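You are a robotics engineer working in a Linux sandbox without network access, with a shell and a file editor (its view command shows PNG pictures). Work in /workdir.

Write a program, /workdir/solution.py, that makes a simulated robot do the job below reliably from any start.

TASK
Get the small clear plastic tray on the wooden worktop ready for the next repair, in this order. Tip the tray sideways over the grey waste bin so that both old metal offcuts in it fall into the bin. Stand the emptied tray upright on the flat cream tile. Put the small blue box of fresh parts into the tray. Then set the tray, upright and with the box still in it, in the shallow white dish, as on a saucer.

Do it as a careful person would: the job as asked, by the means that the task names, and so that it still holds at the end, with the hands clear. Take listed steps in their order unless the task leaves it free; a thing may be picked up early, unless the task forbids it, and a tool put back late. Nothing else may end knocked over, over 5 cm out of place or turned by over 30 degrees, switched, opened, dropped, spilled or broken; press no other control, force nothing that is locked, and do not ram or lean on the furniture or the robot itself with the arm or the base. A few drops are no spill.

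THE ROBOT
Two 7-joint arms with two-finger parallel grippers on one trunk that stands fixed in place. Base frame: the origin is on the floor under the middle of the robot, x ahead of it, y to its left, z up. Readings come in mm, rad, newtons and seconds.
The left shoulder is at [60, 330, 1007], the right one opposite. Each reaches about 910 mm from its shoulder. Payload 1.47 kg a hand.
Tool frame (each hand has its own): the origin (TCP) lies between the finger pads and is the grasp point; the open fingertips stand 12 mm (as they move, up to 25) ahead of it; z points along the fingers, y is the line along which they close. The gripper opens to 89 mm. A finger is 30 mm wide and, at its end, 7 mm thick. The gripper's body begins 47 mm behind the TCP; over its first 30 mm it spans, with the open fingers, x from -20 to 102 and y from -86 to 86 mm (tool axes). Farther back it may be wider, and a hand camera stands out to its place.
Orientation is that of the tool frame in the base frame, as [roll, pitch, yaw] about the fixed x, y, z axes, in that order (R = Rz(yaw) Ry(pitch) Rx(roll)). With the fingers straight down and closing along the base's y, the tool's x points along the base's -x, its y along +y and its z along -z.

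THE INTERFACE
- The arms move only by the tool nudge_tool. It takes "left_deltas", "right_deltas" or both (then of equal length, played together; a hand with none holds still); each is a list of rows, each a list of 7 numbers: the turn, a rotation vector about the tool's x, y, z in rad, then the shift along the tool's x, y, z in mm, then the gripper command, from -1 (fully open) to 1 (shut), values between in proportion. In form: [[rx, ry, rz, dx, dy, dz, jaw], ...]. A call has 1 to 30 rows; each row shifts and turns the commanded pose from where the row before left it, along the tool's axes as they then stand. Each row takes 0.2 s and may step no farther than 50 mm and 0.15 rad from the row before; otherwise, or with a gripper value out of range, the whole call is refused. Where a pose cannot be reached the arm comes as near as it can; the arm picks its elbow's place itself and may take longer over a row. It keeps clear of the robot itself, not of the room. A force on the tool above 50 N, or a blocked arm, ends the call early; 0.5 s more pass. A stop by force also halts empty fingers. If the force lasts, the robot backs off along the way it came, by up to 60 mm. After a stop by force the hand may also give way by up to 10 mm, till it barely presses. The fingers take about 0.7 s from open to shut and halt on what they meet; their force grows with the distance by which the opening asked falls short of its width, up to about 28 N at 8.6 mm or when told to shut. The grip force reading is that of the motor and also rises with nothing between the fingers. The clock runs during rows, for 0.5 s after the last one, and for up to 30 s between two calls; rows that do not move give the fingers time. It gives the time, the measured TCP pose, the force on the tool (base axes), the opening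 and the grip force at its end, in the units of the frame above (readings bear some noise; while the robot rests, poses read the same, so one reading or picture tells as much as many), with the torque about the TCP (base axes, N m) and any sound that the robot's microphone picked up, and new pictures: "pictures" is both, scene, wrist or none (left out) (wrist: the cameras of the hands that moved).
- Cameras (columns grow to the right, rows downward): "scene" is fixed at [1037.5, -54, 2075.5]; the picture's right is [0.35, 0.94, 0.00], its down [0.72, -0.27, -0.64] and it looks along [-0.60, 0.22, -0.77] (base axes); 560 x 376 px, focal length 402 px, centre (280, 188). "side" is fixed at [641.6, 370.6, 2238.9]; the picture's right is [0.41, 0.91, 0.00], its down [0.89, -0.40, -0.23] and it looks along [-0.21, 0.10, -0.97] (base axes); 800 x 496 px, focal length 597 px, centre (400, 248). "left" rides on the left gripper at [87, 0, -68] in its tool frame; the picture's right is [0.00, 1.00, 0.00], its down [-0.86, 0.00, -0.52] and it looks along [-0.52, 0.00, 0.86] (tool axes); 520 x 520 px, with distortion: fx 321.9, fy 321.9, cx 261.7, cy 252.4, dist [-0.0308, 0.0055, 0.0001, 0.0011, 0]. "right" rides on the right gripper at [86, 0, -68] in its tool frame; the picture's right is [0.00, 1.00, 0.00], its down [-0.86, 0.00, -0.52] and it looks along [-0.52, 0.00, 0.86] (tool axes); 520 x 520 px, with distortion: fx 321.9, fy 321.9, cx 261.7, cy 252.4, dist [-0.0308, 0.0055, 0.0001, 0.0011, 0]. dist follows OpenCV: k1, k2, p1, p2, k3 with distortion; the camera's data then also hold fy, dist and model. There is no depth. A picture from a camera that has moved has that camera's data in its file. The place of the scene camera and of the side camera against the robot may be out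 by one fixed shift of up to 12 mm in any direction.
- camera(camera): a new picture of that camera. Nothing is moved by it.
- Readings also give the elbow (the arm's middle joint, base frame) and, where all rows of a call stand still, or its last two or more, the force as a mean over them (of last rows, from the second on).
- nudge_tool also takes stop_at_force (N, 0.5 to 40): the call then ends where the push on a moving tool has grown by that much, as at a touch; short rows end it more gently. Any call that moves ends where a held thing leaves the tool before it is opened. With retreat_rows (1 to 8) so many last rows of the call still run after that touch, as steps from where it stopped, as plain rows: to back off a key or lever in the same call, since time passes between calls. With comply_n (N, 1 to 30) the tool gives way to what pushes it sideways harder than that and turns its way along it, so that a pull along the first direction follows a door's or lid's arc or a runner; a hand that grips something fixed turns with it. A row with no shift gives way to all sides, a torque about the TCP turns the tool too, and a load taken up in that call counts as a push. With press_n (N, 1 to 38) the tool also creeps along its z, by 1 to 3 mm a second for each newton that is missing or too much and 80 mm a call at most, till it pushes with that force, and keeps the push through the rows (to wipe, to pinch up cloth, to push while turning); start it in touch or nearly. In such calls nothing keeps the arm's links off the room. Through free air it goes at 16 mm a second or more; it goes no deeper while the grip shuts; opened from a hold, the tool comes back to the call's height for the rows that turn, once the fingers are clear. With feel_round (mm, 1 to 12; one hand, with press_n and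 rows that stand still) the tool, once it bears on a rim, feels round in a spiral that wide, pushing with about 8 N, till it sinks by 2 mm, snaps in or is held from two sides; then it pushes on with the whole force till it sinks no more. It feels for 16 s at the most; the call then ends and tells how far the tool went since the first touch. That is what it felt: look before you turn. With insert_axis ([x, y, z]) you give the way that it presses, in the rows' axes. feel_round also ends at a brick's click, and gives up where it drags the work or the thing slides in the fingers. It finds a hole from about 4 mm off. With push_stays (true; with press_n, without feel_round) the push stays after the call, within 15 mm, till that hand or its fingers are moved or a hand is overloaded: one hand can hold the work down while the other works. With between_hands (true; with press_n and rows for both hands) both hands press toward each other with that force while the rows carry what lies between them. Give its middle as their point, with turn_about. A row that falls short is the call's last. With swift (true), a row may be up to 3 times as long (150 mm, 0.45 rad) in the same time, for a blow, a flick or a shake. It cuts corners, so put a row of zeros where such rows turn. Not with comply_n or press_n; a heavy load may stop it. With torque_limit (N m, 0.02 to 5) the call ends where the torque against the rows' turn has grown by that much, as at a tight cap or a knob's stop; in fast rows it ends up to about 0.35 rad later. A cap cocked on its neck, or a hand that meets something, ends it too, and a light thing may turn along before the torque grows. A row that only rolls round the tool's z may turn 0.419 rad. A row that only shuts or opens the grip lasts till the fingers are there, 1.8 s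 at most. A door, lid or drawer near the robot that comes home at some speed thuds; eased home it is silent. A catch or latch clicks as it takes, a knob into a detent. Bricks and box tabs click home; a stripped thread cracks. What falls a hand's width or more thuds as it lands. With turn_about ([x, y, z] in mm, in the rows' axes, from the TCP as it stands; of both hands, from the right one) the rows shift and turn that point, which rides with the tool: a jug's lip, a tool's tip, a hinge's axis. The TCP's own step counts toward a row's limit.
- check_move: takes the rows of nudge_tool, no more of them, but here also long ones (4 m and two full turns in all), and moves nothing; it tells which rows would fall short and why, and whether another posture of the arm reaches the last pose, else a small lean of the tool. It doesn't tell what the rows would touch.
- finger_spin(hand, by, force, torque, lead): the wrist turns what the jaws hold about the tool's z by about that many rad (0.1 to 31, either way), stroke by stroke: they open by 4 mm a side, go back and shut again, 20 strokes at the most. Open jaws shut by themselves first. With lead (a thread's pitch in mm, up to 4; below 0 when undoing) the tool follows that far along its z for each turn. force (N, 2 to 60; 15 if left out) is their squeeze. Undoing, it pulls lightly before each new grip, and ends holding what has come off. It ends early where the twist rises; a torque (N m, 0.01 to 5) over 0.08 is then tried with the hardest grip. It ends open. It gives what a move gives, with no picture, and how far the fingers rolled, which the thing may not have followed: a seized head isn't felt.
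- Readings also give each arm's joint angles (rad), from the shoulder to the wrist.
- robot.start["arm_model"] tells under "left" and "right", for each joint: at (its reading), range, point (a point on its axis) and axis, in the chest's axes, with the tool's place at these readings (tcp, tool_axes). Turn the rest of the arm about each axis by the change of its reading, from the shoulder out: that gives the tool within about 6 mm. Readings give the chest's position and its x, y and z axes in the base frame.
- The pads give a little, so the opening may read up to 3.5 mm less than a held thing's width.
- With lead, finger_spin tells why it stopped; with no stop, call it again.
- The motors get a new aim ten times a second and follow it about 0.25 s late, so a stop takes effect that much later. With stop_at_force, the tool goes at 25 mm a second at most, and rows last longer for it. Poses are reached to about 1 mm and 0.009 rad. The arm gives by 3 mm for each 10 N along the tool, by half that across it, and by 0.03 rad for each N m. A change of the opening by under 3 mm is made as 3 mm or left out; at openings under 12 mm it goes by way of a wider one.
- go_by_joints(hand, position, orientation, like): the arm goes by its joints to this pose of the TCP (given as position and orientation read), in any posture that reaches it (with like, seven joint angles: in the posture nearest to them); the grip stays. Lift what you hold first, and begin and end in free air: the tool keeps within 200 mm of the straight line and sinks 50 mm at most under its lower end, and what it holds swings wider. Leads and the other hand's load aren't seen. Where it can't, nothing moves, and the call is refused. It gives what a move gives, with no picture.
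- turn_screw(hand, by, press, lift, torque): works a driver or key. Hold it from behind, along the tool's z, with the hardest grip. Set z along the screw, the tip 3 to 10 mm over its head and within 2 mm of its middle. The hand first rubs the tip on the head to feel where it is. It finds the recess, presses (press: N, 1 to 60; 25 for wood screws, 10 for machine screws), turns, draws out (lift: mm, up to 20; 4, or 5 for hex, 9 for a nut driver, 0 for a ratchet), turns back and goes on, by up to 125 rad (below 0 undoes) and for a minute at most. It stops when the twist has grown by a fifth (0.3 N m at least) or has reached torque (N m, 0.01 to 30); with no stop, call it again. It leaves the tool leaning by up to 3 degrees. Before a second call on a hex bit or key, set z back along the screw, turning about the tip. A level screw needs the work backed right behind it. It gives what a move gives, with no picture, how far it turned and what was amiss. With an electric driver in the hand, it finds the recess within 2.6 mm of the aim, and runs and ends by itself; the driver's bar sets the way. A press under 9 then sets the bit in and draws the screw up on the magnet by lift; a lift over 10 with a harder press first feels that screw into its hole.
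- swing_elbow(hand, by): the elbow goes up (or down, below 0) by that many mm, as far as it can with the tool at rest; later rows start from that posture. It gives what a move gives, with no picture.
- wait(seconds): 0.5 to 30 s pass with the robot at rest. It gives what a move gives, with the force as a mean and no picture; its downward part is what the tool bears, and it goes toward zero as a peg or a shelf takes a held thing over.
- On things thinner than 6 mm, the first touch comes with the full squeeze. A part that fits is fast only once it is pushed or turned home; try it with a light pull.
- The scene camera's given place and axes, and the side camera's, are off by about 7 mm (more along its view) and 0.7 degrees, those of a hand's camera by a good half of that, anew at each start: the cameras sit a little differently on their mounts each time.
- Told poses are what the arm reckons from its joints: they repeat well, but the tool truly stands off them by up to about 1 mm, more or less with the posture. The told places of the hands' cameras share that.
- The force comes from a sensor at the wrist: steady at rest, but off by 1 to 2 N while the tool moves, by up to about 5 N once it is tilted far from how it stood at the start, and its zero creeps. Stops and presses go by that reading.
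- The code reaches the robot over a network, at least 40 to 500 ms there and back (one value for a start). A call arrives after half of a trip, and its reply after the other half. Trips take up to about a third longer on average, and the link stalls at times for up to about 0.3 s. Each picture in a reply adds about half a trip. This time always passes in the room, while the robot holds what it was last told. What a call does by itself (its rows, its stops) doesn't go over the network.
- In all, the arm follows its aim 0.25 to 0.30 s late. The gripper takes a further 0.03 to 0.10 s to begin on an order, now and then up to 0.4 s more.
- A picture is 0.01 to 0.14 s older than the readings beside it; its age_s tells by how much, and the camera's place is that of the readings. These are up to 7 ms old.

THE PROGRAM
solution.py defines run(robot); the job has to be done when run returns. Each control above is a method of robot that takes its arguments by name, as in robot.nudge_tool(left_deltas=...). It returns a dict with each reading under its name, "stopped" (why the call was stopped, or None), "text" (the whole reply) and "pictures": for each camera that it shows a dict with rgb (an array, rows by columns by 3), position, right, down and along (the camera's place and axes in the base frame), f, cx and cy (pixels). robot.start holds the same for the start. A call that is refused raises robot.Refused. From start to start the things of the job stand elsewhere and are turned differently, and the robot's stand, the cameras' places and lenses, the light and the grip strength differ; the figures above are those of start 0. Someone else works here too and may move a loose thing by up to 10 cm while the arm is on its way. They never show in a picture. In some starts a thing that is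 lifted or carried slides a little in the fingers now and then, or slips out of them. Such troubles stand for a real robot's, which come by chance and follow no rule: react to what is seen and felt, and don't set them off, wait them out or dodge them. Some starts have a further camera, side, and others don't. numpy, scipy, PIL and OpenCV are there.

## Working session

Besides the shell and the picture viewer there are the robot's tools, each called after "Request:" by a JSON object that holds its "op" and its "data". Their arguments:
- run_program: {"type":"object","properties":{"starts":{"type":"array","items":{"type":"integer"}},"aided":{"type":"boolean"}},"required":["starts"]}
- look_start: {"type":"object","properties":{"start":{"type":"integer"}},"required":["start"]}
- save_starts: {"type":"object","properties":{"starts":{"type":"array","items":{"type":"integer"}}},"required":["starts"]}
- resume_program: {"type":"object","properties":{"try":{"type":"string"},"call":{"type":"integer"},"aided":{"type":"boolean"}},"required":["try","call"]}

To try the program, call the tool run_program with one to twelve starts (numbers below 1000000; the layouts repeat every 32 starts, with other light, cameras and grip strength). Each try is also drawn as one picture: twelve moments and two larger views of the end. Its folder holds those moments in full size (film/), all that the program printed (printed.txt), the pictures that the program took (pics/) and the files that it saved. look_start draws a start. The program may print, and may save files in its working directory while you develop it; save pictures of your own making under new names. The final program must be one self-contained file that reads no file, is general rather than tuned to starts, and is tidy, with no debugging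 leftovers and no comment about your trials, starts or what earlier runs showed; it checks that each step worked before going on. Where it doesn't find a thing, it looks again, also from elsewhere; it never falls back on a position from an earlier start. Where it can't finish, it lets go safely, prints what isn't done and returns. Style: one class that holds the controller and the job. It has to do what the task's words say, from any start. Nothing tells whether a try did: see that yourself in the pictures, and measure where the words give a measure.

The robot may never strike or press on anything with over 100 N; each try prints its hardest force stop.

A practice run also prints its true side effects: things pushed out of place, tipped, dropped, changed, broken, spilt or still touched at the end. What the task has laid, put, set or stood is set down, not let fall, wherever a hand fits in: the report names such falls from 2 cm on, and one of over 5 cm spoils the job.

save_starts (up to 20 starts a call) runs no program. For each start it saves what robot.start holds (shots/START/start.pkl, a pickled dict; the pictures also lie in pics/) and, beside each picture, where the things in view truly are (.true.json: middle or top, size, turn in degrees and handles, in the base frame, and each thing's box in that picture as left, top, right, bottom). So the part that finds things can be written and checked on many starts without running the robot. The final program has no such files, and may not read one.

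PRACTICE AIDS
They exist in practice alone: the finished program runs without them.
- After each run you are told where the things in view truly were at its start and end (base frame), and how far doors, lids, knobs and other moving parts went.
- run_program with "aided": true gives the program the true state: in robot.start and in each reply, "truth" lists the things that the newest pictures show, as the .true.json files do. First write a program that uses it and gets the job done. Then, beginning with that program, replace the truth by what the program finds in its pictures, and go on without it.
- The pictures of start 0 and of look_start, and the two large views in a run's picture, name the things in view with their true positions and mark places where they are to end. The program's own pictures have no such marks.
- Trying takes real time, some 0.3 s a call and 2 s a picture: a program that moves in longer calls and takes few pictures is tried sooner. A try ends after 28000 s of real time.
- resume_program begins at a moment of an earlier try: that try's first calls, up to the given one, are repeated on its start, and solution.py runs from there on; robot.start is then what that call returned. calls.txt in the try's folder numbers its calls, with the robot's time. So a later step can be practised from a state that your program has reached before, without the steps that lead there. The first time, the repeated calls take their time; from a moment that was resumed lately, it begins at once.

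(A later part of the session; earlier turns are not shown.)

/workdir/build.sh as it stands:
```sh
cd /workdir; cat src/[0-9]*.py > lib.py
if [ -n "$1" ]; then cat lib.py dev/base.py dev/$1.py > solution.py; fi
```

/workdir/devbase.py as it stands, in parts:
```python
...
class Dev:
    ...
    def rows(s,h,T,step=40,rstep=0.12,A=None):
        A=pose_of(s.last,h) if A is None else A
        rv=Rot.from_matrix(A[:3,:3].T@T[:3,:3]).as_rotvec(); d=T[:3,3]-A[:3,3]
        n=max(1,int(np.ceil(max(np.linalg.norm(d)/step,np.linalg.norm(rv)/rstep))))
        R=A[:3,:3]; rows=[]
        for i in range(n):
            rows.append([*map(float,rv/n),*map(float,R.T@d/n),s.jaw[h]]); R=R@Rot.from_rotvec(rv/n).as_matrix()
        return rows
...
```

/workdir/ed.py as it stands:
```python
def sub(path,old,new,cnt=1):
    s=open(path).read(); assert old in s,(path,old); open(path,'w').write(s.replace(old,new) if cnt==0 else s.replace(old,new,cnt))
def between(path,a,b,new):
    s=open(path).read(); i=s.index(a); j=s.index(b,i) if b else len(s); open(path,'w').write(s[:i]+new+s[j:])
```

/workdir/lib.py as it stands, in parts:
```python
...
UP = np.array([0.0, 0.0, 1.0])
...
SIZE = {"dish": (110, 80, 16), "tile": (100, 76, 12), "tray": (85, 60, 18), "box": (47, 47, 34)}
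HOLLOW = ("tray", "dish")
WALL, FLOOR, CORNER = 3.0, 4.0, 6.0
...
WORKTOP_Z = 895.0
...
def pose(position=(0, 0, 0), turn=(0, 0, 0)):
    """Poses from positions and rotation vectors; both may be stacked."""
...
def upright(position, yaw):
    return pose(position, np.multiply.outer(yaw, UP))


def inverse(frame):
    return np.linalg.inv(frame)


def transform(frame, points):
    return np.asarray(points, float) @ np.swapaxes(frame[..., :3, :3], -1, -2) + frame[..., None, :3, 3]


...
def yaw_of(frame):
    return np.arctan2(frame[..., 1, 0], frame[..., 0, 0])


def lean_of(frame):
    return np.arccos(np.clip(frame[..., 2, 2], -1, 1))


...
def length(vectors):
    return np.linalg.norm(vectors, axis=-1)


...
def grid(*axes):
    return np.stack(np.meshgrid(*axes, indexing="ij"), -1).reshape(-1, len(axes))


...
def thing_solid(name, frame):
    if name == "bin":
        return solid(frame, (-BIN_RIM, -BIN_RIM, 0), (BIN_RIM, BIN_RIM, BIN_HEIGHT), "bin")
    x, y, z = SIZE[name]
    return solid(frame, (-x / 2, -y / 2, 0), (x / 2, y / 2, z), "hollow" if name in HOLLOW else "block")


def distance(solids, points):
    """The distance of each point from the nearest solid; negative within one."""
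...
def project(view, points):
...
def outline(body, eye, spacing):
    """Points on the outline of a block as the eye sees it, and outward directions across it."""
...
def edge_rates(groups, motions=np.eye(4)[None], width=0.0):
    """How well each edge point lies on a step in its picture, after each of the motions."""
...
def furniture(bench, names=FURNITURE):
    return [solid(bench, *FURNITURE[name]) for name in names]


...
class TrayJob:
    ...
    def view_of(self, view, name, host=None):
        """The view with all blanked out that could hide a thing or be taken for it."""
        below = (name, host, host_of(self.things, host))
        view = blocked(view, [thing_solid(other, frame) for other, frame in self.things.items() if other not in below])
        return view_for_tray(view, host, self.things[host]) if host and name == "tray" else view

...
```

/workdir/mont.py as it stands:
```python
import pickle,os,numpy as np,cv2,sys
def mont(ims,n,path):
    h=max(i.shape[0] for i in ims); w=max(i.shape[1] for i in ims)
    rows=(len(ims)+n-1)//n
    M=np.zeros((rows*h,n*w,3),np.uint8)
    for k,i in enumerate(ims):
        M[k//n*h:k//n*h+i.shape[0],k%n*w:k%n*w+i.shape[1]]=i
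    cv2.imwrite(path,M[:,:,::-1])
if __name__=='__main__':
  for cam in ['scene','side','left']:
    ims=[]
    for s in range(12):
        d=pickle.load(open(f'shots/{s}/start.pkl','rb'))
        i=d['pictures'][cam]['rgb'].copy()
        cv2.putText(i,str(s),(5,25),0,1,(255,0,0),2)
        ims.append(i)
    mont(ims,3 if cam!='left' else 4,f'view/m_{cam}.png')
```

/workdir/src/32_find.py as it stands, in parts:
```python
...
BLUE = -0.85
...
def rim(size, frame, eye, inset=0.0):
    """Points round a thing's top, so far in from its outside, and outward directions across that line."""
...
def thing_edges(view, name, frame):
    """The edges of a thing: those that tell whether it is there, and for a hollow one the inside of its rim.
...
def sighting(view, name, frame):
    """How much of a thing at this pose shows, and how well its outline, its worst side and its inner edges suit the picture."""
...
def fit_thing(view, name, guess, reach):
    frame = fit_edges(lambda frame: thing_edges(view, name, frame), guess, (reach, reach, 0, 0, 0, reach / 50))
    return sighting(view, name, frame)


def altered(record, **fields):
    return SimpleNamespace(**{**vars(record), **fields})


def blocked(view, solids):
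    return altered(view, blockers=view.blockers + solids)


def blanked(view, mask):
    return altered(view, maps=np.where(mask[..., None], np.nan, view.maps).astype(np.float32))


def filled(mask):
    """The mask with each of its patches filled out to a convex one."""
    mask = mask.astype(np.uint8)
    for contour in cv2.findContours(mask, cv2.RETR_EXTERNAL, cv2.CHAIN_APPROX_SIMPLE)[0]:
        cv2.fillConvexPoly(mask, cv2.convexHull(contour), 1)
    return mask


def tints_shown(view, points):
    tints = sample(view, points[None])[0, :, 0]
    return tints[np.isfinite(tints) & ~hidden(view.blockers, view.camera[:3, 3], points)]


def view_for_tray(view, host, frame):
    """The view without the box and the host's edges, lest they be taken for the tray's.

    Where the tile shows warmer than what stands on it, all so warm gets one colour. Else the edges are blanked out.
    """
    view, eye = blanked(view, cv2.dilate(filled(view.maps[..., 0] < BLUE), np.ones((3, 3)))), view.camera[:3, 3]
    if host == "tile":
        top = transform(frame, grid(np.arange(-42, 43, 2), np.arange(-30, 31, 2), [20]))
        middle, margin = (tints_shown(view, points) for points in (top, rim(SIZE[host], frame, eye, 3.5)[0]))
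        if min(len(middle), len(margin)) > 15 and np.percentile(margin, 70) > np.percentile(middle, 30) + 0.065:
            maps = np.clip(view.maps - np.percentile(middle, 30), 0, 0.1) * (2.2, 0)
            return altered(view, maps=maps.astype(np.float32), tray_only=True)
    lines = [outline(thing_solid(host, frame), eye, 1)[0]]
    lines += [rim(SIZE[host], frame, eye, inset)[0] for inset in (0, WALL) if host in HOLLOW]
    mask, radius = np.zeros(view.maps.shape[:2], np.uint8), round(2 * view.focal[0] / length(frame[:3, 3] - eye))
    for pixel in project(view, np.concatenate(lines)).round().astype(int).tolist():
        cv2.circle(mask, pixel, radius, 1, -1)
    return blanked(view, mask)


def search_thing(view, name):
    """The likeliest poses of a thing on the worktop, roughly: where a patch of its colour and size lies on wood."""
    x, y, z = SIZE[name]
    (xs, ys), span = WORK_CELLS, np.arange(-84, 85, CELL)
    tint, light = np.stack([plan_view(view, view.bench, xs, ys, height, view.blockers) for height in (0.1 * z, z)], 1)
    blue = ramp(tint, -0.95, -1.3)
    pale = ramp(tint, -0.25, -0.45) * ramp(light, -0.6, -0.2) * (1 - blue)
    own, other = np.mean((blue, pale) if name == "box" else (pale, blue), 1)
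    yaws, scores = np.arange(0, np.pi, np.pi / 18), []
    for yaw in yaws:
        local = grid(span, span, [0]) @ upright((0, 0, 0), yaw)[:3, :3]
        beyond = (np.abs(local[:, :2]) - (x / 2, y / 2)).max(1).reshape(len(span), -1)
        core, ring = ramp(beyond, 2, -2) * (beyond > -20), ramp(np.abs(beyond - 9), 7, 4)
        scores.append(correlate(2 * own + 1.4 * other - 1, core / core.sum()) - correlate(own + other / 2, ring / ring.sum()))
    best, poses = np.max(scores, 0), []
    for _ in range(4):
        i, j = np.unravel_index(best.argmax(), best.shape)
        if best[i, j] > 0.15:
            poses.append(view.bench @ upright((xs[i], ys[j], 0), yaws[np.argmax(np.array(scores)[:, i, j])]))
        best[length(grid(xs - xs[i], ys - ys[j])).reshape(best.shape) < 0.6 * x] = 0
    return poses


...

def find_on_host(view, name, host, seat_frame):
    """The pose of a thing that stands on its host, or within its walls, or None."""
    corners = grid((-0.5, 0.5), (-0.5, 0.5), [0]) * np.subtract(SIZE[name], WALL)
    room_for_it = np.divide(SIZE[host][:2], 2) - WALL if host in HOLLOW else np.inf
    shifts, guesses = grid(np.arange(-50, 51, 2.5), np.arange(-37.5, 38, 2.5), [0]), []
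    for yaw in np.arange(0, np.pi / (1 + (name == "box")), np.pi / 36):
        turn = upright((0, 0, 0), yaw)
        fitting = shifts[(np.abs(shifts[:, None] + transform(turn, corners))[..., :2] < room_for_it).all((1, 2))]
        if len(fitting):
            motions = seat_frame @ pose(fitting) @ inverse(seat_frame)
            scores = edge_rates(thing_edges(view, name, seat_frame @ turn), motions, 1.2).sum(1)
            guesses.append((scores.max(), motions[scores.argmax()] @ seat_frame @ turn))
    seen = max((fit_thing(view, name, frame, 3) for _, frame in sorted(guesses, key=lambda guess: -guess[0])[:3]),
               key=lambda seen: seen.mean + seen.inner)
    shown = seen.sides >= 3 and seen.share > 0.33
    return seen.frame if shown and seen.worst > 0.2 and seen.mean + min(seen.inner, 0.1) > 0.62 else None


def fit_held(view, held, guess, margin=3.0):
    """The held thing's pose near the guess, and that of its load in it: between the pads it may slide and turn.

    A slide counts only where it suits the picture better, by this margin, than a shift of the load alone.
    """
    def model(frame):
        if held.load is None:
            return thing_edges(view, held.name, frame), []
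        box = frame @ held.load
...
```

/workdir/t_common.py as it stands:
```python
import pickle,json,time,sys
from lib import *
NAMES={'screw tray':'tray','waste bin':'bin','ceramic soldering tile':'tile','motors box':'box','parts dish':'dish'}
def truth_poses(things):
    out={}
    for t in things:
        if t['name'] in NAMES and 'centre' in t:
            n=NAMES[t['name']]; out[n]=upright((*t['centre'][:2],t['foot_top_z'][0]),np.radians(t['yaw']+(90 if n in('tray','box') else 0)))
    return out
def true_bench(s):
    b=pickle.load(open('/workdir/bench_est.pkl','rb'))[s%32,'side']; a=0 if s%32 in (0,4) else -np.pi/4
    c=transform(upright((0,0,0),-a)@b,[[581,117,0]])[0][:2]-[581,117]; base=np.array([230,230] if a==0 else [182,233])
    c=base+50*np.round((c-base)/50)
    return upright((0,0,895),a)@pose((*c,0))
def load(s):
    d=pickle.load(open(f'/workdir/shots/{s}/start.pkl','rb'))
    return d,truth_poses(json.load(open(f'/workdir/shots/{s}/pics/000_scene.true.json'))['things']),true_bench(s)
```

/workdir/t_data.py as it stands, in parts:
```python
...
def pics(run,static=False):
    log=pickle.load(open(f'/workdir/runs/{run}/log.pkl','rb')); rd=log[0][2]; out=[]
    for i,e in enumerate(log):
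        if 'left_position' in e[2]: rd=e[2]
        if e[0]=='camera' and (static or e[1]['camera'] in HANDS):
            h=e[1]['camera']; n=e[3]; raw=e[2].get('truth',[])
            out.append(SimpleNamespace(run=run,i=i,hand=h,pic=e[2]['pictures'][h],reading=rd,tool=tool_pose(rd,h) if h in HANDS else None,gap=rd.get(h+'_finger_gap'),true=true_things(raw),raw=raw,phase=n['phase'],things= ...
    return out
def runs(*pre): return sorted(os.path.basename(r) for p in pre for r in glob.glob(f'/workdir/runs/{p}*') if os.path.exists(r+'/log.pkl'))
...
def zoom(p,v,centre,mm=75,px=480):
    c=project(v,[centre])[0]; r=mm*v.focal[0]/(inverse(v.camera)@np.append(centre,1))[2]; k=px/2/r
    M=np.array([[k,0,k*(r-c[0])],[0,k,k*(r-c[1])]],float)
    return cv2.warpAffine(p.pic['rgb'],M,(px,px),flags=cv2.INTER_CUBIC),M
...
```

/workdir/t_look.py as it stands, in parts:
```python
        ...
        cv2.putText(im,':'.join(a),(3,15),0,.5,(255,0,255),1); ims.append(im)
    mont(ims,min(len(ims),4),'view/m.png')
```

Request:
{"op": "run_program", "data": {"starts": [58,59,61,48], "aided": true}}

```text
start 58: the program ran to its end; ended at 164 s after 95 calls; force stops 0; side effects: none; picture: runs/023_start58/film.png
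truly, at the start (base frame, mm): screw tray middle [639.0, -180.0, 904.0], turned -146.0 degrees; waste bin middle [506.0, 67.0, 1030.0], turned 45.0 degrees; ceramic soldering tile middle [734.0, -259.0, 901.0], turned 80.0 degrees; motors box middle [699.0, 1.0, 912.0], turned -66.0 degrees; screw tray top [639.0, -180.0, 899.0], turned -146.0 degrees; parts dish middle [810.0, -138.0, 903.0], turned 45.0 degrees; cable box middle [831.0, 244.0, 1337.0], turned -42.0 degrees; masking tape middle [689.0, 237.0, 907.0], turned 45.0 degrees
truly, at the end (base frame, mm): screw tray middle [689.0, -244.0, 914.0], turned 141.0 degrees; waste bin middle [506.0, 67.0, 1030.0], turned 45.0 degrees; ceramic soldering tile middle [734.0, -259.0, 901.0], turned 80.0 degrees; motors box middle [699.0, 1.0, 912.0], turned -66.0 degrees; screw tray top [690.0, -244.0, 909.0], turned 141.0 degrees; parts dish middle [810.0, -138.0, 903.0], turned 45.0 degrees; kitchen scale tare button middle [851.0, -47.0, 914.0], slid to -0.0 (shut 0.0, open 2.0); kitchen scale middle [873.0, 53.0, 904.0], turned -45.0 degrees; cameras drawer middle [928.0, -246.0, 1072.0], slid to 0.0 (shut 0.0, open 130.0); motors drawer middle [928.0, -246.0, 997.0], slid to 0.0 (shut 0.0, open 130.0); masking tape middle [689.0, 237.0, 907.0], turned 45.0 degrees; earphone box middle [940.0, 134.0, 1342.0], turned -45.0 degrees; grey cupboard drawer middle [687.0, 57.0, 780.0], slid to 0.0 (shut 0.0, open 475.0); shields drawer middle [928.0, -246.0, 922.0], slid to 0.0 (shut 0.0, open 130.0); cable box middle [831.0, 244.0, 1337.0], turned -42.0 degrees; battery box middle [1071.0, 4.0, 1334.0], turned -48.0 degrees
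truly, parts that move: cameras drawer slides from 0 (shut) to 130 (open) mm: 0 at the start, 0 to 0 on the way, 0 at the end; motors drawer slides from 0 (shut) to 130 (open) mm: 0 at the start, 0 to 0 on the way, 0 at the end; kitchen scale tare button slides from 0 (shut) to 2 (open) mm: -0 at the start, -0 to -0 on the way, -0 at the end; shields drawer slides from 0 (shut) to 130 (open) mm: 0 at the start, 0 to 0 on the way, 0 at the end; boards drawer slides from 0 (shut) to 130 (open) mm: 0 at the start, 0 to 0 on the way, 0 at the end; picks drawer slides from 0 (shut) to 130 (open) mm: 0 at the start, 0 to 0 on the way, 0 at the end; grey cupboard drawer slides from 0 (shut) to 475 (open) mm: 0 at the start, 0 to 0 on the way, 0 at the end; tested drawer slides from 0 (shut) to 130 (open) mm: 0 at the start, 0 to 0 on the way, 0 at the end
Stopped: not found: tray
Not done: stand the tray on the tile; put the box into the tray; set the tray in the dish

start 59: the program ran to its end; ended at 143 s after 88 calls; force stops 0; side effects: none; picture: runs/023_start59/film.png
truly, at the start (base frame, mm): screw tray middle [678.0, -78.0, 904.0], turned 176.0 degrees; waste bin middle [477.0, 72.0, 1030.0], turned -120.0 degrees; ceramic soldering tile middle [696.0, -249.0, 901.0], turned -41.0 degrees; motors box middle [810.0, -55.0, 912.0], turned -46.0 degrees; screw tray top [678.0, -78.0, 899.0], turned 176.0 degrees; parts dish middle [746.0, 11.0, 903.0], turned -46.0 degrees
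truly, at the end (base frame, mm): screw tray middle [733.0, -208.0, 912.0], turned 49.0 degrees; waste bin middle [477.0, 72.0, 1030.0], turned -120.0 degrees; metal offcut middle [420.0, 104.0, 900.0], turned 94.0 degrees; metal offcut middle [450.0, 92.0, 900.0], turned 161.0 degrees; ceramic soldering tile middle [696.0, -249.0, 901.0], turned -41.0 degrees; motors box middle [810.0, -55.0, 912.0], turned -46.0 degrees; screw tray top [732.0, -209.0, 907.0], turned 49.0 degrees; parts dish middle [746.0, 11.0, 903.0], turned -46.0 degrees
truly, parts that move: cameras drawer slides from 0 (shut) to 130 (open) mm: 0 at the start, 0 to 0 on the way, 0 at the end; motors drawer slides from 0 (shut) to 130 (open) mm: 0 at the start, 0 to 0 on the way, 0 at the end; shields drawer slides from 0 (shut) to 130 (open) mm: 0 at the start, 0 to 0 on the way, 0 at the end; kitchen scale tare button slides from 0 (shut) to 2 (open) mm: -0 at the start, -0 to -0 on the way, -0 at the end; grey cupboard drawer slides from 0 (shut) to 475 (open) mm: 0 at the start, 0 to 0 on the way, 0 at the end; boards drawer slides from 0 (shut) to 130 (open) mm: 0 at the start, 0 to 0 on the way, 0 at the end; tested drawer slides from 0 (shut) to 130 (open) mm: 0 at the start, 0 to 0 on the way, 0 at the end; picks drawer slides from 0 (shut) to 130 (open) mm: 0 at the start, 0 to 0 on the way, 0 at the end
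Stopped: not found: tile, tray
Not done: stand the tray on the tile; put the box into the tray; set the tray in the dish

start 61: the program ran to its end; ended at 231 s after 120 calls; force stops 0; side effects: none; picture: runs/023_start61/film.png
truly, at the start (base frame, mm): screw tray middle [713.0, -146.0, 904.0], turned -119.0 degrees; waste bin middle [513.0, 8.0, 1030.0], turned 40.0 degrees; ceramic soldering tile middle [696.0, -301.0, 901.0], turned 52.0 degrees; motors box middle [808.0, -52.0, 912.0], turned 140.0 degrees; screw tray top [713.0, -146.0, 899.0], turned -119.0 degrees; parts dish middle [896.0, -122.0, 903.0], turned 45.0 degrees; cable box middle [831.0, 173.0, 1337.0], turned -42.0 degrees
truly, at the end (base frame, mm): screw tray middle [740.0, -334.0, 912.0], turned -38.0 degrees; waste bin middle [513.0, 8.0, 1030.0], turned 40.0 degrees; ceramic soldering tile middle [696.0, -301.0, 901.0], turned 52.0 degrees; motors box middle [808.0, -52.0, 912.0], turned 140.0 degrees; screw tray top [739.0, -333.0, 907.0], turned -38.0 degrees; parts dish middle [896.0, -122.0, 903.0], turned 45.0 degrees; motors drawer middle [928.0, -317.0, 997.0], slid to 0.0 (shut 0.0, open 130.0); cameras drawer middle [928.0, -317.0, 1072.0], slid to 0.0 (shut 0.0, open 130.0); shields drawer middle [928.0, -317.0, 922.0], slid to 0.0 (shut 0.0, open 130.0); picks drawer middle [1016.0, -405.0, 997.0], slid to 0.0 (shut 0.0, open 130.0); boards drawer middle [1016.0, -405.0, 1072.0], slid to 0.0 (shut 0.0, open 130.0); tested drawer middle [1016.0, -405.0, 922.0], slid to 0.0 (shut 0.0, open 130.0); shields box middle [984.0, -298.0, 929.0], turned 43.0 degrees; ports drawer middle [1104.0, -494.0, 997.0], slid to 0.0 (shut 0.0, open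 130.0); cells drawer middle [1104.0, -494.0, 1072.0], slid to 0.0 (shut 0.0, open 130.0); faulty drawer middle [1104.0, -494.0, 922.0], slid to 0.0 (shut 0.0, open 130.0)
truly, parts that move: cameras drawer slides from 0 (shut) to 130 (open) mm: 0 at the start, 0 to 0 on the way, 0 at the end; motors drawer slides from 0 (shut) to 130 (open) mm: 0 at the start, 0 to 0 on the way, 0 at the end; shields drawer slides from 0 (shut) to 130 (open) mm: 0 at the start, 0 to 0 on the way, 0 at the end; boards drawer slides from 0 (shut) to 130 (open) mm: 0 at the start, 0 to 0 on the way, 0 at the end; picks drawer slides from 0 (shut) to 130 (open) mm: 0 at the start, 0 to 0 on the way, 0 at the end; tested drawer slides from 0 (shut) to 130 (open) mm: 0 at the start, 0 to 0 on the way, 0 at the end; kitchen scale tare button slides from 0 (shut) to 2 (open) mm: -0 at the start, -0 to -0 on the way, -0 at the end; grey cupboard drawer slides from 0 (shut) to 475 (open) mm: 0 at the start, 0 to 0 on the way, 0 at the end
Stopped: not found: tile, tray
Not done: stand the tray on the tile; put the box into the tray; set the tray in the dish

start 48: the program ran to its end; ended at 198 s after 125 calls; force stops 0; side effects: none; picture: runs/023_start48/film.png
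truly, at the start (base frame, mm): screw tray middle [699.0, -83.0, 904.0], turned -11.0 degrees; waste bin middle [575.0, 110.0, 1030.0], turned -39.0 degrees; ceramic soldering tile middle [754.0, -265.0, 901.0], turned 120.0 degrees; motors box middle [767.0, 43.0, 912.0], turned 71.0 degrees; screw tray top [699.0, -83.0, 899.0], turned -11.0 degrees; parts dish middle [876.0, -129.0, 903.0], turned 59.0 degrees
truly, at the end (base frame, mm): screw tray middle [703.0, -290.0, 911.0], turned -159.0 degrees; waste bin middle [575.0, 110.0, 1030.0], turned -39.0 degrees; ceramic soldering tile middle [754.0, -265.0, 901.0], turned 120.0 degrees; motors box middle [767.0, 43.0, 912.0], turned 71.0 degrees; screw tray top [704.0, -290.0, 906.0], turned -159.0 degrees; parts dish middle [853.0, -101.0, 903.0], turned 81.0 degrees
truly, parts that move: cameras drawer slides from 0 (shut) to 130 (open) mm: 0 at the start, 0 to 0 on the way, 0 at the end; motors drawer slides from 0 (shut) to 130 (open) mm: 0 at the start, 0 to 0 on the way, 0 at the end; kitchen scale tare button slides from 0 (shut) to 2 (open) mm: -0 at the start, -0 to -0 on the way, -0 at the end; shields drawer slides from 0 (shut) to 130 (open) mm: 0 at the start, 0 to 0 on the way, 0 at the end; boards drawer slides from 0 (shut) to 130 (open) mm: 0 at the start, 0 to 0 on the way, 0 at the end; grey cupboard drawer slides from 0 (shut) to 475 (open) mm: 0 at the start, 0 to 0 on the way, 0 at the end; picks drawer slides from 0 (shut) to 130 (open) mm: 0 at the start, 0 to 0 on the way, 0 at the end; tested drawer slides from 0 (shut) to 130 (open) mm: 0 at the start, 0 to 0 on the way, 0 at the end
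Stopped: not found: tile, tray
Not done: stand the tray on the tile; put the box into the tray; set the tray in the dish
```

```bash
cd /workdir; export OMP_NUM_THREADS=1 OPENBLAS_NUM_THREADS=1; for s in 58 59 61 48; do sed -n '/SABOT/,$p' runs/023_start$s/dev.txt | cut -c1-130 | head -9; done; cat t_data.py
```

```text
[27] SABOTAGE tile [-42.  13.   0.]
[33]   look FORGOT tray
[33]   true tilt {'tray': 14} hosts {'box': None} ['tray']
[38]   true tilt {'tray': 14} hosts {'box': None} ['tray']
[41]   true tilt {'tray': 14} hosts {'box': None} ['tray']
[45]   true tilt {'tray': 14} hosts {'box': None} ['tray']
[56]   true tilt {'tray': 14} hosts {'box': None} ['tray']
[67]   true tilt {'tray': 14} hosts {'box': None} ['tray']
[71]   true tilt {'tray': 14} hosts {'box': None} ['tray']
[27] SABOTAGE tile [29. 32.  0.]
[33]   look ERR tray [-34.9 -42.3   4. ] -1
[33]   true tilt {'tray': 16} hosts {'tray': 'tile', 'box': None} ['tray']
[36]   look FORGOT tile; FORGOT tray
[36]   true tilt {'tray': 15} hosts {'box': None} ['tray']
[39]   true tilt {'tray': 15} hosts {'box': None} ['tray']
[43]   true tilt {'tray': 15} hosts {'box': None} ['tray']
[47]   true tilt {'tray': 15} hosts {'box': None} ['tray']
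[54]   true tilt {'tray': 15} hosts {'box': None} ['tray']
[50] SABOTAGE tile [ 39. -24.   0.]
[56]   look FORGOT tile; FORGOT tray
[56]   true tilt {'tray': 15} hosts {'box': None} ['tray']
[61]   true tilt {'tray': 15} hosts {'box': None} ['tray']
[65]   true tilt {'tray': 15} hosts {'box': None} ['tray']
[69]   true tilt {'tray': 15} hosts {'box': None} ['tray']
[73]   true tilt {'tray': 15} hosts {'box': None} ['tray']
[77]   true tilt {'tray': 15} hosts {'box': None} ['tray']
[87]   true tilt {'tray': 15} hosts {'box': None} ['tray']
[55] SABOTAGE tile [-37. -21.   0.]
[56]   SLID tray [-3.2  0.3  2.4] in thing [-0.1 -0.3 -4. ] t92.6 since grip 24.0 z977 n2
[57]   nudge r n15 t96.5 p[709.1, -268.1, 940.2] gap 59.9 gf 26.6 F[0.6, -0.3, 0.7] stopped in row 15 (right hand): the force on t
[61]   look FORGOT tile; FORGOT tray
[61]   true tilt {'tray': 16} hosts {'box': None} ['tray']
[67]   true tilt {'tray': 16} hosts {'box': None} ['tray']
[71]   true tilt {'tray': 16} hosts {'box': None} ['tray']
[75]   true tilt {'tray': 16} hosts {'box': None} ['tray']
[80]   true tilt {'tray': 16} hosts {'box': None} ['tray']
from t_common import *
import glob,os
np.set_printoptions(suppress=True,linewidth=200,precision=2)
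def true_things(raw):
    out={}
    for t in raw:
        if t['name'] in NAMES and 'centre' in t and 'tilt' in t and (t['name']!='motors box' or sorted(t['size'])==[34,46,48]):
            n=NAMES[t['name']]; h=270 if n=='bin' else SIZE[n][2]
            out[n]=SimpleNamespace(frame=upright((*t['centre'][:2],t['centre'][2]-h/2),0 if n=='bin' else np.radians(t['yaw']+(90 if n in('tray','box') else 0))),tilt=t['tilt'],centre=np.array(t['centre']))
    return out
def pics(run,static=False):
    log=pickle.load(open(f'/workdir/runs/{run}/log.pkl','rb')); rd=log[0][2]; out=[]
    for i,e in enumerate(log):
        if 'left_position' in e[2]: rd=e[2]
        if e[0]=='camera' and (static or e[1]['camera'] in HANDS):
            h=e[1]['camera']; n=e[3]; raw=e[2].get('truth',[])
            out.append(SimpleNamespace(run=run,i=i,hand=h,pic=e[2]['pictures'][h],reading=rd,tool=tool_pose(rd,h) if h in HANDS else None,gap=rd.get(h+'_finger_gap'),true=true_things(raw),raw=raw,phase=n['phase'],things=n['things'],held=n['held'] and SimpleNamespace(**n['held']),bench=n['bench'],emptied=n['emptied'],start=log[0][2]))
    return out
def runs(*pre): return sorted(os.path.basename(r) for p in pre for r in glob.glob(f'/workdir/runs/{p}*') if os.path.exists(r+'/log.pkl'))
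def crop(p,centre,r=110,k=2):
    v=make_view(p.pic); c=project(v,[centre])[0]
    M=np.array([[k,0,k*(r-c[0])],[0,k,k*(r-c[1])]],float)
    return cv2.warpAffine(p.pic['rgb'],M,(2*r*k,2*r*k),flags=cv2.INTER_CUBIC),M
_cal={}
def cal(p):
    if (p.run,p.hand) not in _cal: _cal[p.run,p.hand]=camera_shift(make_view(p.start['pictures'][p.hand]),tool_pose(p.start,p.hand),p.start[p.hand+'_finger_gap'])
    return _cal[p.run,p.hand]
def view_of(p):
    v=make_view(p.pic); v.camera=shifted(v.camera,p.tool[:3,:3]@cal(p)); v.blockers=hand_solids(p.tool,p.gap); return v
def draw_box(im,M,v,F,size,col=(255,0,0)):
    x,y,z=size; P=grid((-x/2,x/2),(-y/2,y/2),(0,z)); q=project(v,transform(F,P))@M[:,:2].T+M[:,2]
    for i in range(8):
        for j in (1,2,4):
            if not i&j:
                a,b=q[i],q[i|j]
                for t0,t1 in ((0,.25),(.75,1)): cv2.line(im,tuple((16*(a+(b-a)*t0)).round().astype(int).tolist()),tuple((16*(a+(b-a)*t1)).round().astype(int).tolist()),col,1,cv2.LINE_AA,4)
def zoom(p,v,centre,mm=75,px=480):
    c=project(v,[centre])[0]; r=mm*v.focal[0]/(inverse(v.camera)@np.append(centre,1))[2]; k=px/2/r
    M=np.array([[k,0,k*(r-c[0])],[0,k,k*(r-c[1])]],float)
    return cv2.warpAffine(p.pic['rgb'],M,(px,px),flags=cv2.INTER_CUBIC),M
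def draw_edges(im,M,groups):
    for g in groups:
        if not len(g.points): continue
        q=project(g.view,g.points)@M[:,:2].T+M[:,2]
        for a,r in zip(q,edge_rates([g])[0]): cv2.circle(im,tuple(a.round().astype(int).tolist()),2,(0,255,0) if r>.5 else (255,255,0) if r>.2 else (255,0,0),-1)
def scene_of(p):
    T={n:t.frame for n,t in p.true.items()}; allT={**p.things,**T}
    if p.held:
        allT[p.held.name]=p.tool@inverse(p.held.grip)
        if p.held.load is not None: allT['box']=allT['tray']@p.held.load
    return T,allT
def full_view(p,n,allT):
    v=view_of(p); v.bench=p.bench
    return blocked(v,[thing_solid(m,f) for m,f in allT.items() if m!=n]+furniture(p.bench,['cabinet','shelf','handles']))
```

```bash
cd /workdir; export OMP_NUM_THREADS=1 OPENBLAS_NUM_THREADS=1; python - <<'E'
from t_look import *
ims=[]
for r in runs('023'):
    ps=[p for p in pics(r) if 'tray' in p.true and p.true['tray'].tilt>8 and not p.held][:4]
    for p in ps:
        v=view_of(p); im,M=zoom(p,v,p.true['tray'].centre,100,300); cv2.putText(im,f"{r[-2:]}:{p.i} d{length(v.camera[:3,3]-p.true['tray'].centre):.0f}",(3,15),0,.5,(255,0,255),1); ims.append(im)
mont(ims,4,'view/m.png')
E
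```

```text
(no output)
```

View /workdir/view/m.png

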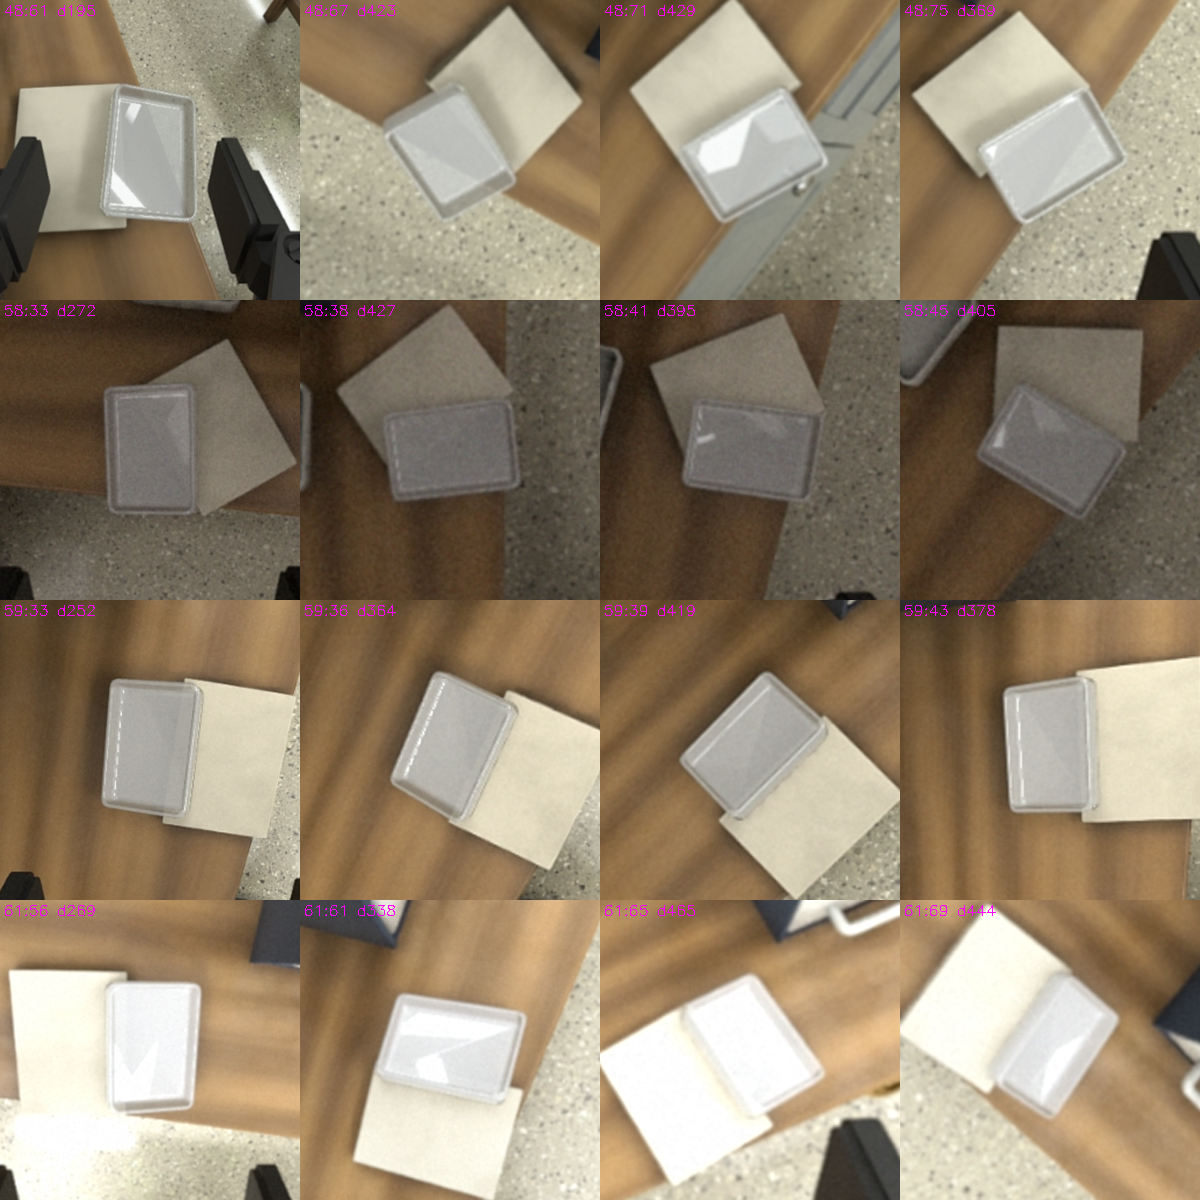

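```bash
cd /workdir; export OMP_NUM_THREADS=1 OPENBLAS_NUM_THREADS=1; cp -r src src_c8a; python - <<'E'
from ed import *
s=open('src/32_find.py').read()
a=s.index('def find_on_host('); b=s.index('def fit_held(')
s=s[:a]+'''def search_plane(view, name, plane, step, bounds=np.inf):
    """The likeliest poses of a thing near the middle of a plane, with its corners within the bounds."""
    corners = grid((-0.5, 0.5), (-0.5, 0.5), [0]) * np.subtract(SIZE[name], WALL)
    shifts, guesses = step * grid(np.arange(-20, 21), np.arange(-15, 16), [0]), []
    for yaw in np.arange(0, np.pi / (1 + (name == "box")), np.pi / 36):
        turn = upright((0, 0, 0), yaw)
        fitting = shifts[(np.abs(shifts[:, None] + transform(turn, corners))[..., :2] < bounds).all((1, 2))]
        if len(fitting):
            motions = plane @ pose(fitting) @ inverse(plane)
            scores = edge_rates(thing_edges(view, name, plane @ turn), motions, 0.48 * step).sum(1)
            guesses.append((scores.max(), motions[scores.argmax()] @ plane @ turn))
    return [frame for _, frame in sorted(guesses, key=lambda guess: -guess[0])[:3]]


def find_on_host(view, name, host, seat_frame):
    """The pose of a thing that stands on its host, or within its walls, or None."""
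    bounds = np.divide(SIZE[host][:2], 2) - WALL if host in HOLLOW else np.inf
    seen = max((fit_thing(view, name, frame, 3) for frame in search_plane(view, name, seat_frame, 2.5, bounds)),
               key=lambda seen: seen.mean + seen.inner)
    shown = seen.sides >= 3 and seen.share > 0.33
    return seen.frame if shown and seen.worst > 0.2 and seen.mean + min(seen.inner, 0.1) > 0.62 else None


def resting(name, guess, solids):
    """The pose in which a thing comes to rest when it is let down onto the solids at this place."""
    (x, y, _), heights = SIZE[name], np.arange(40)
    level = upright((*guess[:2, 3], WORKTOP_Z), yaw_of(guess))
    feet = grid(np.arange(2 - x / 2, x / 2 - 1, 2), np.arange(2 - y / 2, y / 2 - 1, 2), [0])
    ground = (heights * (distance(solids, transform(level, feet)[:, None] + np.outer(heights, UP)) < 1)).max(1)
    slopes = grid(*[np.linspace(-0.4, 0.4, 41)] * 2, [0])
    lifts = (ground - slopes @ feet.T).max(1)
    return level @ pose(lifts.min() * UP, np.cross(slopes[lifts.argmin()], UP))


def find_perched(view, name, supports):
    """The pose of a thing that has come down on the edge of one of the others, or None."""
    solids, sightings = [thing_solid(*support) for support in supports.items()], []
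    for support, frame in supports.items():
        for guess in search_plane(altered(view, blockers=[]), name, frame @ pose(0.6 * SIZE[support][2] * UP), 5):
            for reach in (9, 4):
                guess = fit_thing(view, name, resting(name, guess, solids), reach).frame
            sightings.append(sighting(view, name, guess))
    seen = max(sightings, key=lambda seen: seen.mean + seen.worst + seen.inner)
    return seen


'''+s[b:]
open('src/32_find.py','w').write(s)
E
sh build.sh; cat > t_perch.py <<'E'
from t_look import *
from multiprocessing import Pool
def one(r):
    ims=[]; rows=[]; former={}
    for p in pics(r):
        former.update(p.things)
        for n in ('tray','box'):
            if p.held or n not in p.true or p.true[n].tilt<5 or n=='box' and 'tray' in p.true and p.true['tray'].tilt>5: continue
            v=view_of(p); v.bench=p.bench; v=blocked(v,furniture(p.bench,('cabinet','handles','shelf'))+[thing_solid('bin',former['bin'])])
            if n=='tray': v=blanked(v,cv2.dilate(filled(v.maps[...,0]<BLUE),np.ones((3,3))))
            t=time.time(); s=find_perched(v,n,{m:former[m] for m in ('tile','dish','tray') if m!=n})
            e=(s.frame@pose((0,0,SIZE[n][2]/2)))[:3,3]-p.true[n].centre
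            rows.append(f"{r}:{p.i} {n} e{e.round()} tilt {np.degrees(lean_of(s.frame)):.0f}/{p.true[n].tilt} m{s.mean:.2f} w{s.worst:.2f} i{s.inner:.2f} s{s.sides} sh{s.share:.2f} {time.time()-t:.1f}s")
    return rows[:6]
if __name__=='__main__': print(*sum(Pool(2).map(one,runs(*sys.argv[1:])),[]),sep='\n')
E
python t_perch.py 023
```

```text
023_start48:61 tray e[0. 1. 1.] tilt 16/16 m0.61 w0.45 i0.36 s4 sh0.85 1.5s
023_start48:67 tray e[211.  96.  -7.] tilt 0/16 m0.49 w0.49 i0.67 s1 sh0.26 1.9s
023_start48:71 tray e[127. 182.   4.] tilt 17/16 m0.45 w0.09 i0.16 s4 sh0.85 2.0s
023_start48:75 tray e[-3.  0.  1.] tilt 15/16 m0.77 w0.65 i0.23 s4 sh0.85 2.0s
023_start48:80 tray e[188.  71.  -7.] tilt 0/16 m0.57 w0.57 i0.76 s1 sh0.26 1.7s
023_start48:85 tray e[140. 212.   4.] tilt 10/16 m0.73 w-0.00 i0.38 s3 sh0.44 0.9s
023_start58:33 tray e[99. 77.  6.] tilt 0/14 m0.43 w0.01 i0.46 s4 sh0.85 2.1s
023_start58:38 tray e[99. 80.  6.] tilt 0/14 m0.43 w-0.13 i0.40 s4 sh0.85 2.1s
023_start58:41 tray e[ 1. -1.  1.] tilt 14/14 m0.68 w0.33 i0.09 s4 sh0.85 2.1s
023_start58:45 tray e[ 1. -1.  1.] tilt 14/14 m0.84 w0.67 i-0.00 s4 sh0.85 2.0s
023_start58:56 tray e[-0. -2.  1.] tilt 13/14 m0.52 w0.05 i0.27 s4 sh0.85 2.0s
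023_start58:67 tray e[94. 76.  6.] tilt 0/14 m0.89 w1.00 i0.78 s1 sh0.09 1.6s
023_start59:33 tray e[-0. -2.  1.] tilt 17/16 m0.80 w0.49 i0.46 s4 sh0.85 1.9s
023_start59:36 tray e[ 1. -4. -0.] tilt 16/15 m0.83 w0.49 i0.25 s4 sh0.85 2.1s
023_start59:39 tray e[ 1. -3. -0.] tilt 16/15 m0.83 w0.45 i0.08 s4 sh0.85 2.2s
023_start59:43 tray e[-0. -3. -0.] tilt 17/15 m0.79 w0.36 i0.20 s4 sh0.85 2.2s
023_start59:47 tray e[ 2. -3. -0.] tilt 16/15 m0.82 w0.45 i-0.08 s4 sh0.85 2.3s
023_start59:54 tray e[ 74. 245.   3.] tilt 14/15 m0.18 w-0.33 i0.25 s4 sh0.85 1.2s
023_start61:56 tray e[ 6.  9. -0.] tilt 16/15 m0.57 w0.04 i0.11 s4 sh0.85 1.4s
023_start61:61 tray e[196. 298.   1.] tilt 13/15 m0.43 w-0.02 i0.34 s4 sh0.85 2.1s
023_start61:65 tray e[201. 306.  -0.] tilt 12/15 m0.42 w-0.02 i0.53 s4 sh0.85 2.1s
023_start61:69 tray e[199. 310.  -1.] tilt 11/15 m0.37 w-0.06 i0.54 s4 sh0.85 2.2s
023_start61:73 tray e[199. 300.   0.] tilt 13/15 m0.44 w-0.06 i0.29 s4 sh0.85 2.1s
023_start61:77 tray e[196. 316.  -8.] tilt 0/15 m0.27 w-0.02 i0.58 s3 sh0.70 1.4s
```

```bash
cd /workdir; export OMP_NUM_THREADS=1 OPENBLAS_NUM_THREADS=1; python - <<'E'
from ed import *
s=open('src/32_find.py').read()
a=s.index('def view_for_tray('); b=s.index('def search_thing(')
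s=s[:a]+'''def without_box(view):
    return blanked(view, cv2.dilate(filled(view.maps[..., 0] < BLUE), np.ones((3, 3))))


def without_edges(view, name, frame):
    """The view with a thing's edges blanked out."""
    eye = view.camera[:3, 3]
    lines = [outline(thing_solid(name, frame), eye, 1)[0]]
    lines += [rim(SIZE[name], frame, eye, inset)[0] for inset in (0, WALL) if name in HOLLOW]
    mask, radius = np.zeros(view.maps.shape[:2], np.uint8), round(2 * view.focal[0] / length(frame[:3, 3] - eye))
    for pixel in project(view, np.concatenate(lines)).round().astype(int).tolist():
        cv2.circle(mask, pixel, radius, 1, -1)
    return blanked(view, mask)


def view_for_tray(view, host, frame):
    """The view without the box and the host's edges, lest they be taken for the tray's.

    Where the tile shows warmer than what stands on it, all so warm gets one colour instead.
    """
    view, eye = without_box(view), view.camera[:3, 3]
    if host == "tile":
        top = transform(frame, grid(np.arange(-42, 43, 2), np.arange(-30, 31, 2), [20]))
        middle, margin = (tints_shown(view, points) for points in (top, rim(SIZE[host], frame, eye, 3.5)[0]))
        if min(len(middle), len(margin)) > 15 and np.percentile(margin, 70) > np.percentile(middle, 30) + 0.065:
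            maps = np.clip(view.maps - np.percentile(middle, 30), 0, 0.1) * (2.2, 0)
            return altered(view, maps=maps.astype(np.float32), tray_only=True)
    return without_edges(view, host, frame)


'''+s[b:]
open('src/32_find.py','w').write(s)
sub('src/32_find.py','''        for guess in search_plane(altered(view, blockers=[]), name, frame @ pose(0.6 * SIZE[support][2] * UP), 5):
''','''        plain = without_edges(altered(view, blockers=[]), support, frame)
        for guess in search_plane(plain, name, frame @ pose(0.6 * SIZE[support][2] * UP), 5):
''')
E
sh build.sh; python t_perch.py 023
```

```text
023_start48:61 tray e[0. 1. 1.] tilt 16/16 m0.60 w0.44 i0.34 s4 sh0.85 1.3s
023_start48:67 tray e[211.  96.  -7.] tilt 0/16 m0.50 w0.50 i0.67 s1 sh0.26 1.6s
023_start48:71 tray e[191. 291.  -7.] tilt 0/16 m0.03 w-0.05 i0.35 s4 sh0.85 1.7s
023_start48:75 tray e[-3.  0.  1.] tilt 15/16 m0.77 w0.65 i0.23 s4 sh0.85 1.7s
023_start48:80 tray e[218. 100.  -7.] tilt 0/16 m0.61 w0.61 i0.76 s1 sh0.26 1.6s
023_start48:85 tray e[132. 201.   4.] tilt 17/16 m0.63 w0.40 i-0.09 s2 sh0.42 0.9s
023_start58:33 tray e[99. 77.  6.] tilt 0/14 m0.43 w0.01 i0.46 s4 sh0.85 1.8s
023_start58:38 tray e[165. 198.  -3.] tilt 13/14 m0.25 w0.06 i0.70 s4 sh0.85 1.7s
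023_start58:41 tray e[ 1. -1.  1.] tilt 14/14 m0.67 w0.33 i0.09 s4 sh0.85 1.7s
023_start58:45 tray e[165. 197.  -2.] tilt 12/14 m0.32 w0.00 i0.51 s4 sh0.85 1.7s
023_start58:56 tray e[159. 208. -10.] tilt 0/14 m0.19 w-0.04 i0.54 s4 sh0.85 1.7s
023_start58:67 tray e[112.  70.   6.] tilt 0/14 m0.37 w0.47 i0.06 s1 sh0.14 1.4s
023_start59:33 tray e[-55. 188.  -1.] tilt 16/16 m0.66 w0.77 i0.63 s1 sh0.18 1.5s
023_start59:36 tray e[-149.  -14.   -8.] tilt 0/15 m0.00 w0.00 i0.46 s0 sh0.00 1.5s
023_start59:39 tray e[101. 230.  -0.] tilt 16/15 m0.48 w-0.01 i0.46 s4 sh0.85 1.7s
023_start59:43 tray e[109. 243.  -8.] tilt 0/15 m0.31 w-0.01 i0.53 s4 sh0.85 1.7s
023_start59:47 tray e[112. 243.  -8.] tilt 0/15 m0.34 w0.02 i0.53 s4 sh0.85 1.6s
023_start59:54 tray e[ 89. 258.   0.] tilt 12/15 m0.30 w-0.12 i0.35 s4 sh0.85 0.9s
023_start61:56 tray e[ 0.  2. -0.] tilt 16/15 m0.77 w0.50 i0.28 s4 sh0.85 1.2s
023_start61:61 tray e[196. 298.   1.] tilt 13/15 m0.43 w-0.02 i0.34 s4 sh0.85 1.6s
023_start61:65 tray e[201. 306.   0.] tilt 11/15 m0.42 w-0.01 i0.52 s4 sh0.85 1.5s
023_start61:69 tray e[196. 323.  -8.] tilt 0/15 m0.26 w0.01 i0.43 s4 sh0.85 1.6s
023_start61:73 tray e[200. 300.   1.] tilt 13/15 m0.43 w-0.07 i0.31 s4 sh0.85 1.5s
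023_start61:77 tray e[196. 316.  -8.] tilt 0/15 m0.27 w-0.02 i0.58 s3 sh0.70 1.0s
```

```bash
cd /workdir; export OMP_NUM_THREADS=1 OPENBLAS_NUM_THREADS=1; python - <<'E'
from ed import *
sub('src/32_find.py','''def search_plane(view, name, plane, step, bounds=np.inf):''','''def search_plane(view, name, plane, step, bounds=np.inf, plain=None):''')
sub('src/32_find.py','''            scores = edge_rates(thing_edges(view, name, plane @ turn), motions, 0.48 * step).sum(1)
''','''            groups = [altered(group, view=plain or view) for group in thing_edges(view, name, plane @ turn)]
            scores = edge_rates(groups, motions, 0.48 * step).sum(1)
''')
sub('src/32_find.py','''        plain = without_edges(altered(view, blockers=[]), support, frame)
        for guess in search_plane(plain, name, frame @ pose(0.6 * SIZE[support][2] * UP), 5):
''','''        plain = without_edges(view, support, frame)
        for guess in search_plane(altered(view, blockers=[]), name, frame @ pose(0.6 * SIZE[support][2] * UP), 5, plain=plain):
''')
sub('src/32_find.py','''seen.mean + seen.worst + seen.inner)
    return seen
''','''(seen.mean + seen.worst) * (seen.sides > 3))
    return seen
''')
E
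sh build.sh; python t_perch.py 023
```

```text
023_start48:61 tray e[16. -5.  4.] tilt 15/16 m0.31 w-0.02 i0.29 s4 sh0.85 1.7s
023_start48:67 tray e[-1. -1.  1.] tilt 14/16 m0.59 w0.42 i0.24 s4 sh0.85 2.1s
023_start48:71 tray e[196. 288.   1.] tilt 12/16 m0.23 w-0.21 i0.16 s4 sh0.85 2.1s
023_start48:75 tray e[-3.  0.  1.] tilt 15/16 m0.77 w0.65 i0.23 s4 sh0.85 2.2s
023_start48:80 tray e[-1. -2.  1.] tilt 15/16 m0.63 w0.49 i0.02 s4 sh0.85 2.0s
023_start48:85 tray e[40. 52.  5.] tilt 0/16 m0.63 w0.05 i0.08 s2 sh0.38 1.0s
023_start58:33 tray e[99. 77.  6.] tilt 0/14 m0.43 w0.01 i0.45 s4 sh0.85 2.3s
023_start58:38 tray e[99. 80.  6.] tilt 0/14 m0.43 w-0.13 i0.40 s4 sh0.85 2.2s
023_start58:41 tray e[ 1. -1.  1.] tilt 14/14 m0.68 w0.33 i0.09 s4 sh0.85 2.1s
023_start58:45 tray e[ 1. -1.  1.] tilt 14/14 m0.84 w0.67 i-0.00 s4 sh0.85 2.1s
023_start58:56 tray e[59. 54.  4.] tilt 5/14 m0.30 w0.02 i0.27 s4 sh0.85 2.1s
023_start58:67 tray e[159. 209. -10.] tilt 0/14 m0.32 w-0.01 i0.56 s4 sh0.85 1.7s
023_start59:33 tray e[-0. -2.  1.] tilt 17/16 m0.80 w0.49 i0.46 s4 sh0.85 1.8s
023_start59:36 tray e[ 1. -4. -0.] tilt 16/15 m0.83 w0.49 i0.25 s4 sh0.85 2.0s
023_start59:39 tray e[-4.  1. -0.] tilt 16/15 m0.55 w0.01 i0.16 s4 sh0.85 2.0s
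023_start59:43 tray e[ 5. -7.  0.] tilt 17/15 m0.54 w0.04 i0.17 s4 sh0.85 2.3s
023_start59:47 tray e[112. 243.  -8.] tilt 0/15 m0.34 w0.02 i0.53 s4 sh0.85 2.1s
023_start59:54 tray e[-161.  -33.   -8.] tilt 0/15 m0.00 w0.00 i0.00 s0 sh0.00 1.1s
023_start61:56 tray e[ 0.  2. -0.] tilt 16/15 m0.77 w0.50 i0.28 s4 sh0.85 1.4s
023_start61:61 tray e[196. 298.   1.] tilt 13/15 m0.43 w-0.02 i0.34 s4 sh0.85 2.1s
023_start61:65 tray e[ 2.  2. -0.] tilt 16/15 m0.77 w0.33 i-0.19 s4 sh0.85 2.1s
023_start61:69 tray e[ 0.  4. -0.] tilt 17/15 m0.72 w0.21 i-0.13 s4 sh0.85 2.4s
023_start61:73 tray e[199. 300.   0.] tilt 13/15 m0.44 w-0.06 i0.29 s4 sh0.85 2.1s
023_start61:77 tray e[-16. -40.  -0.] tilt 10/15 m0.00 w0.00 i0.00 s0 sh0.00 1.5s
```

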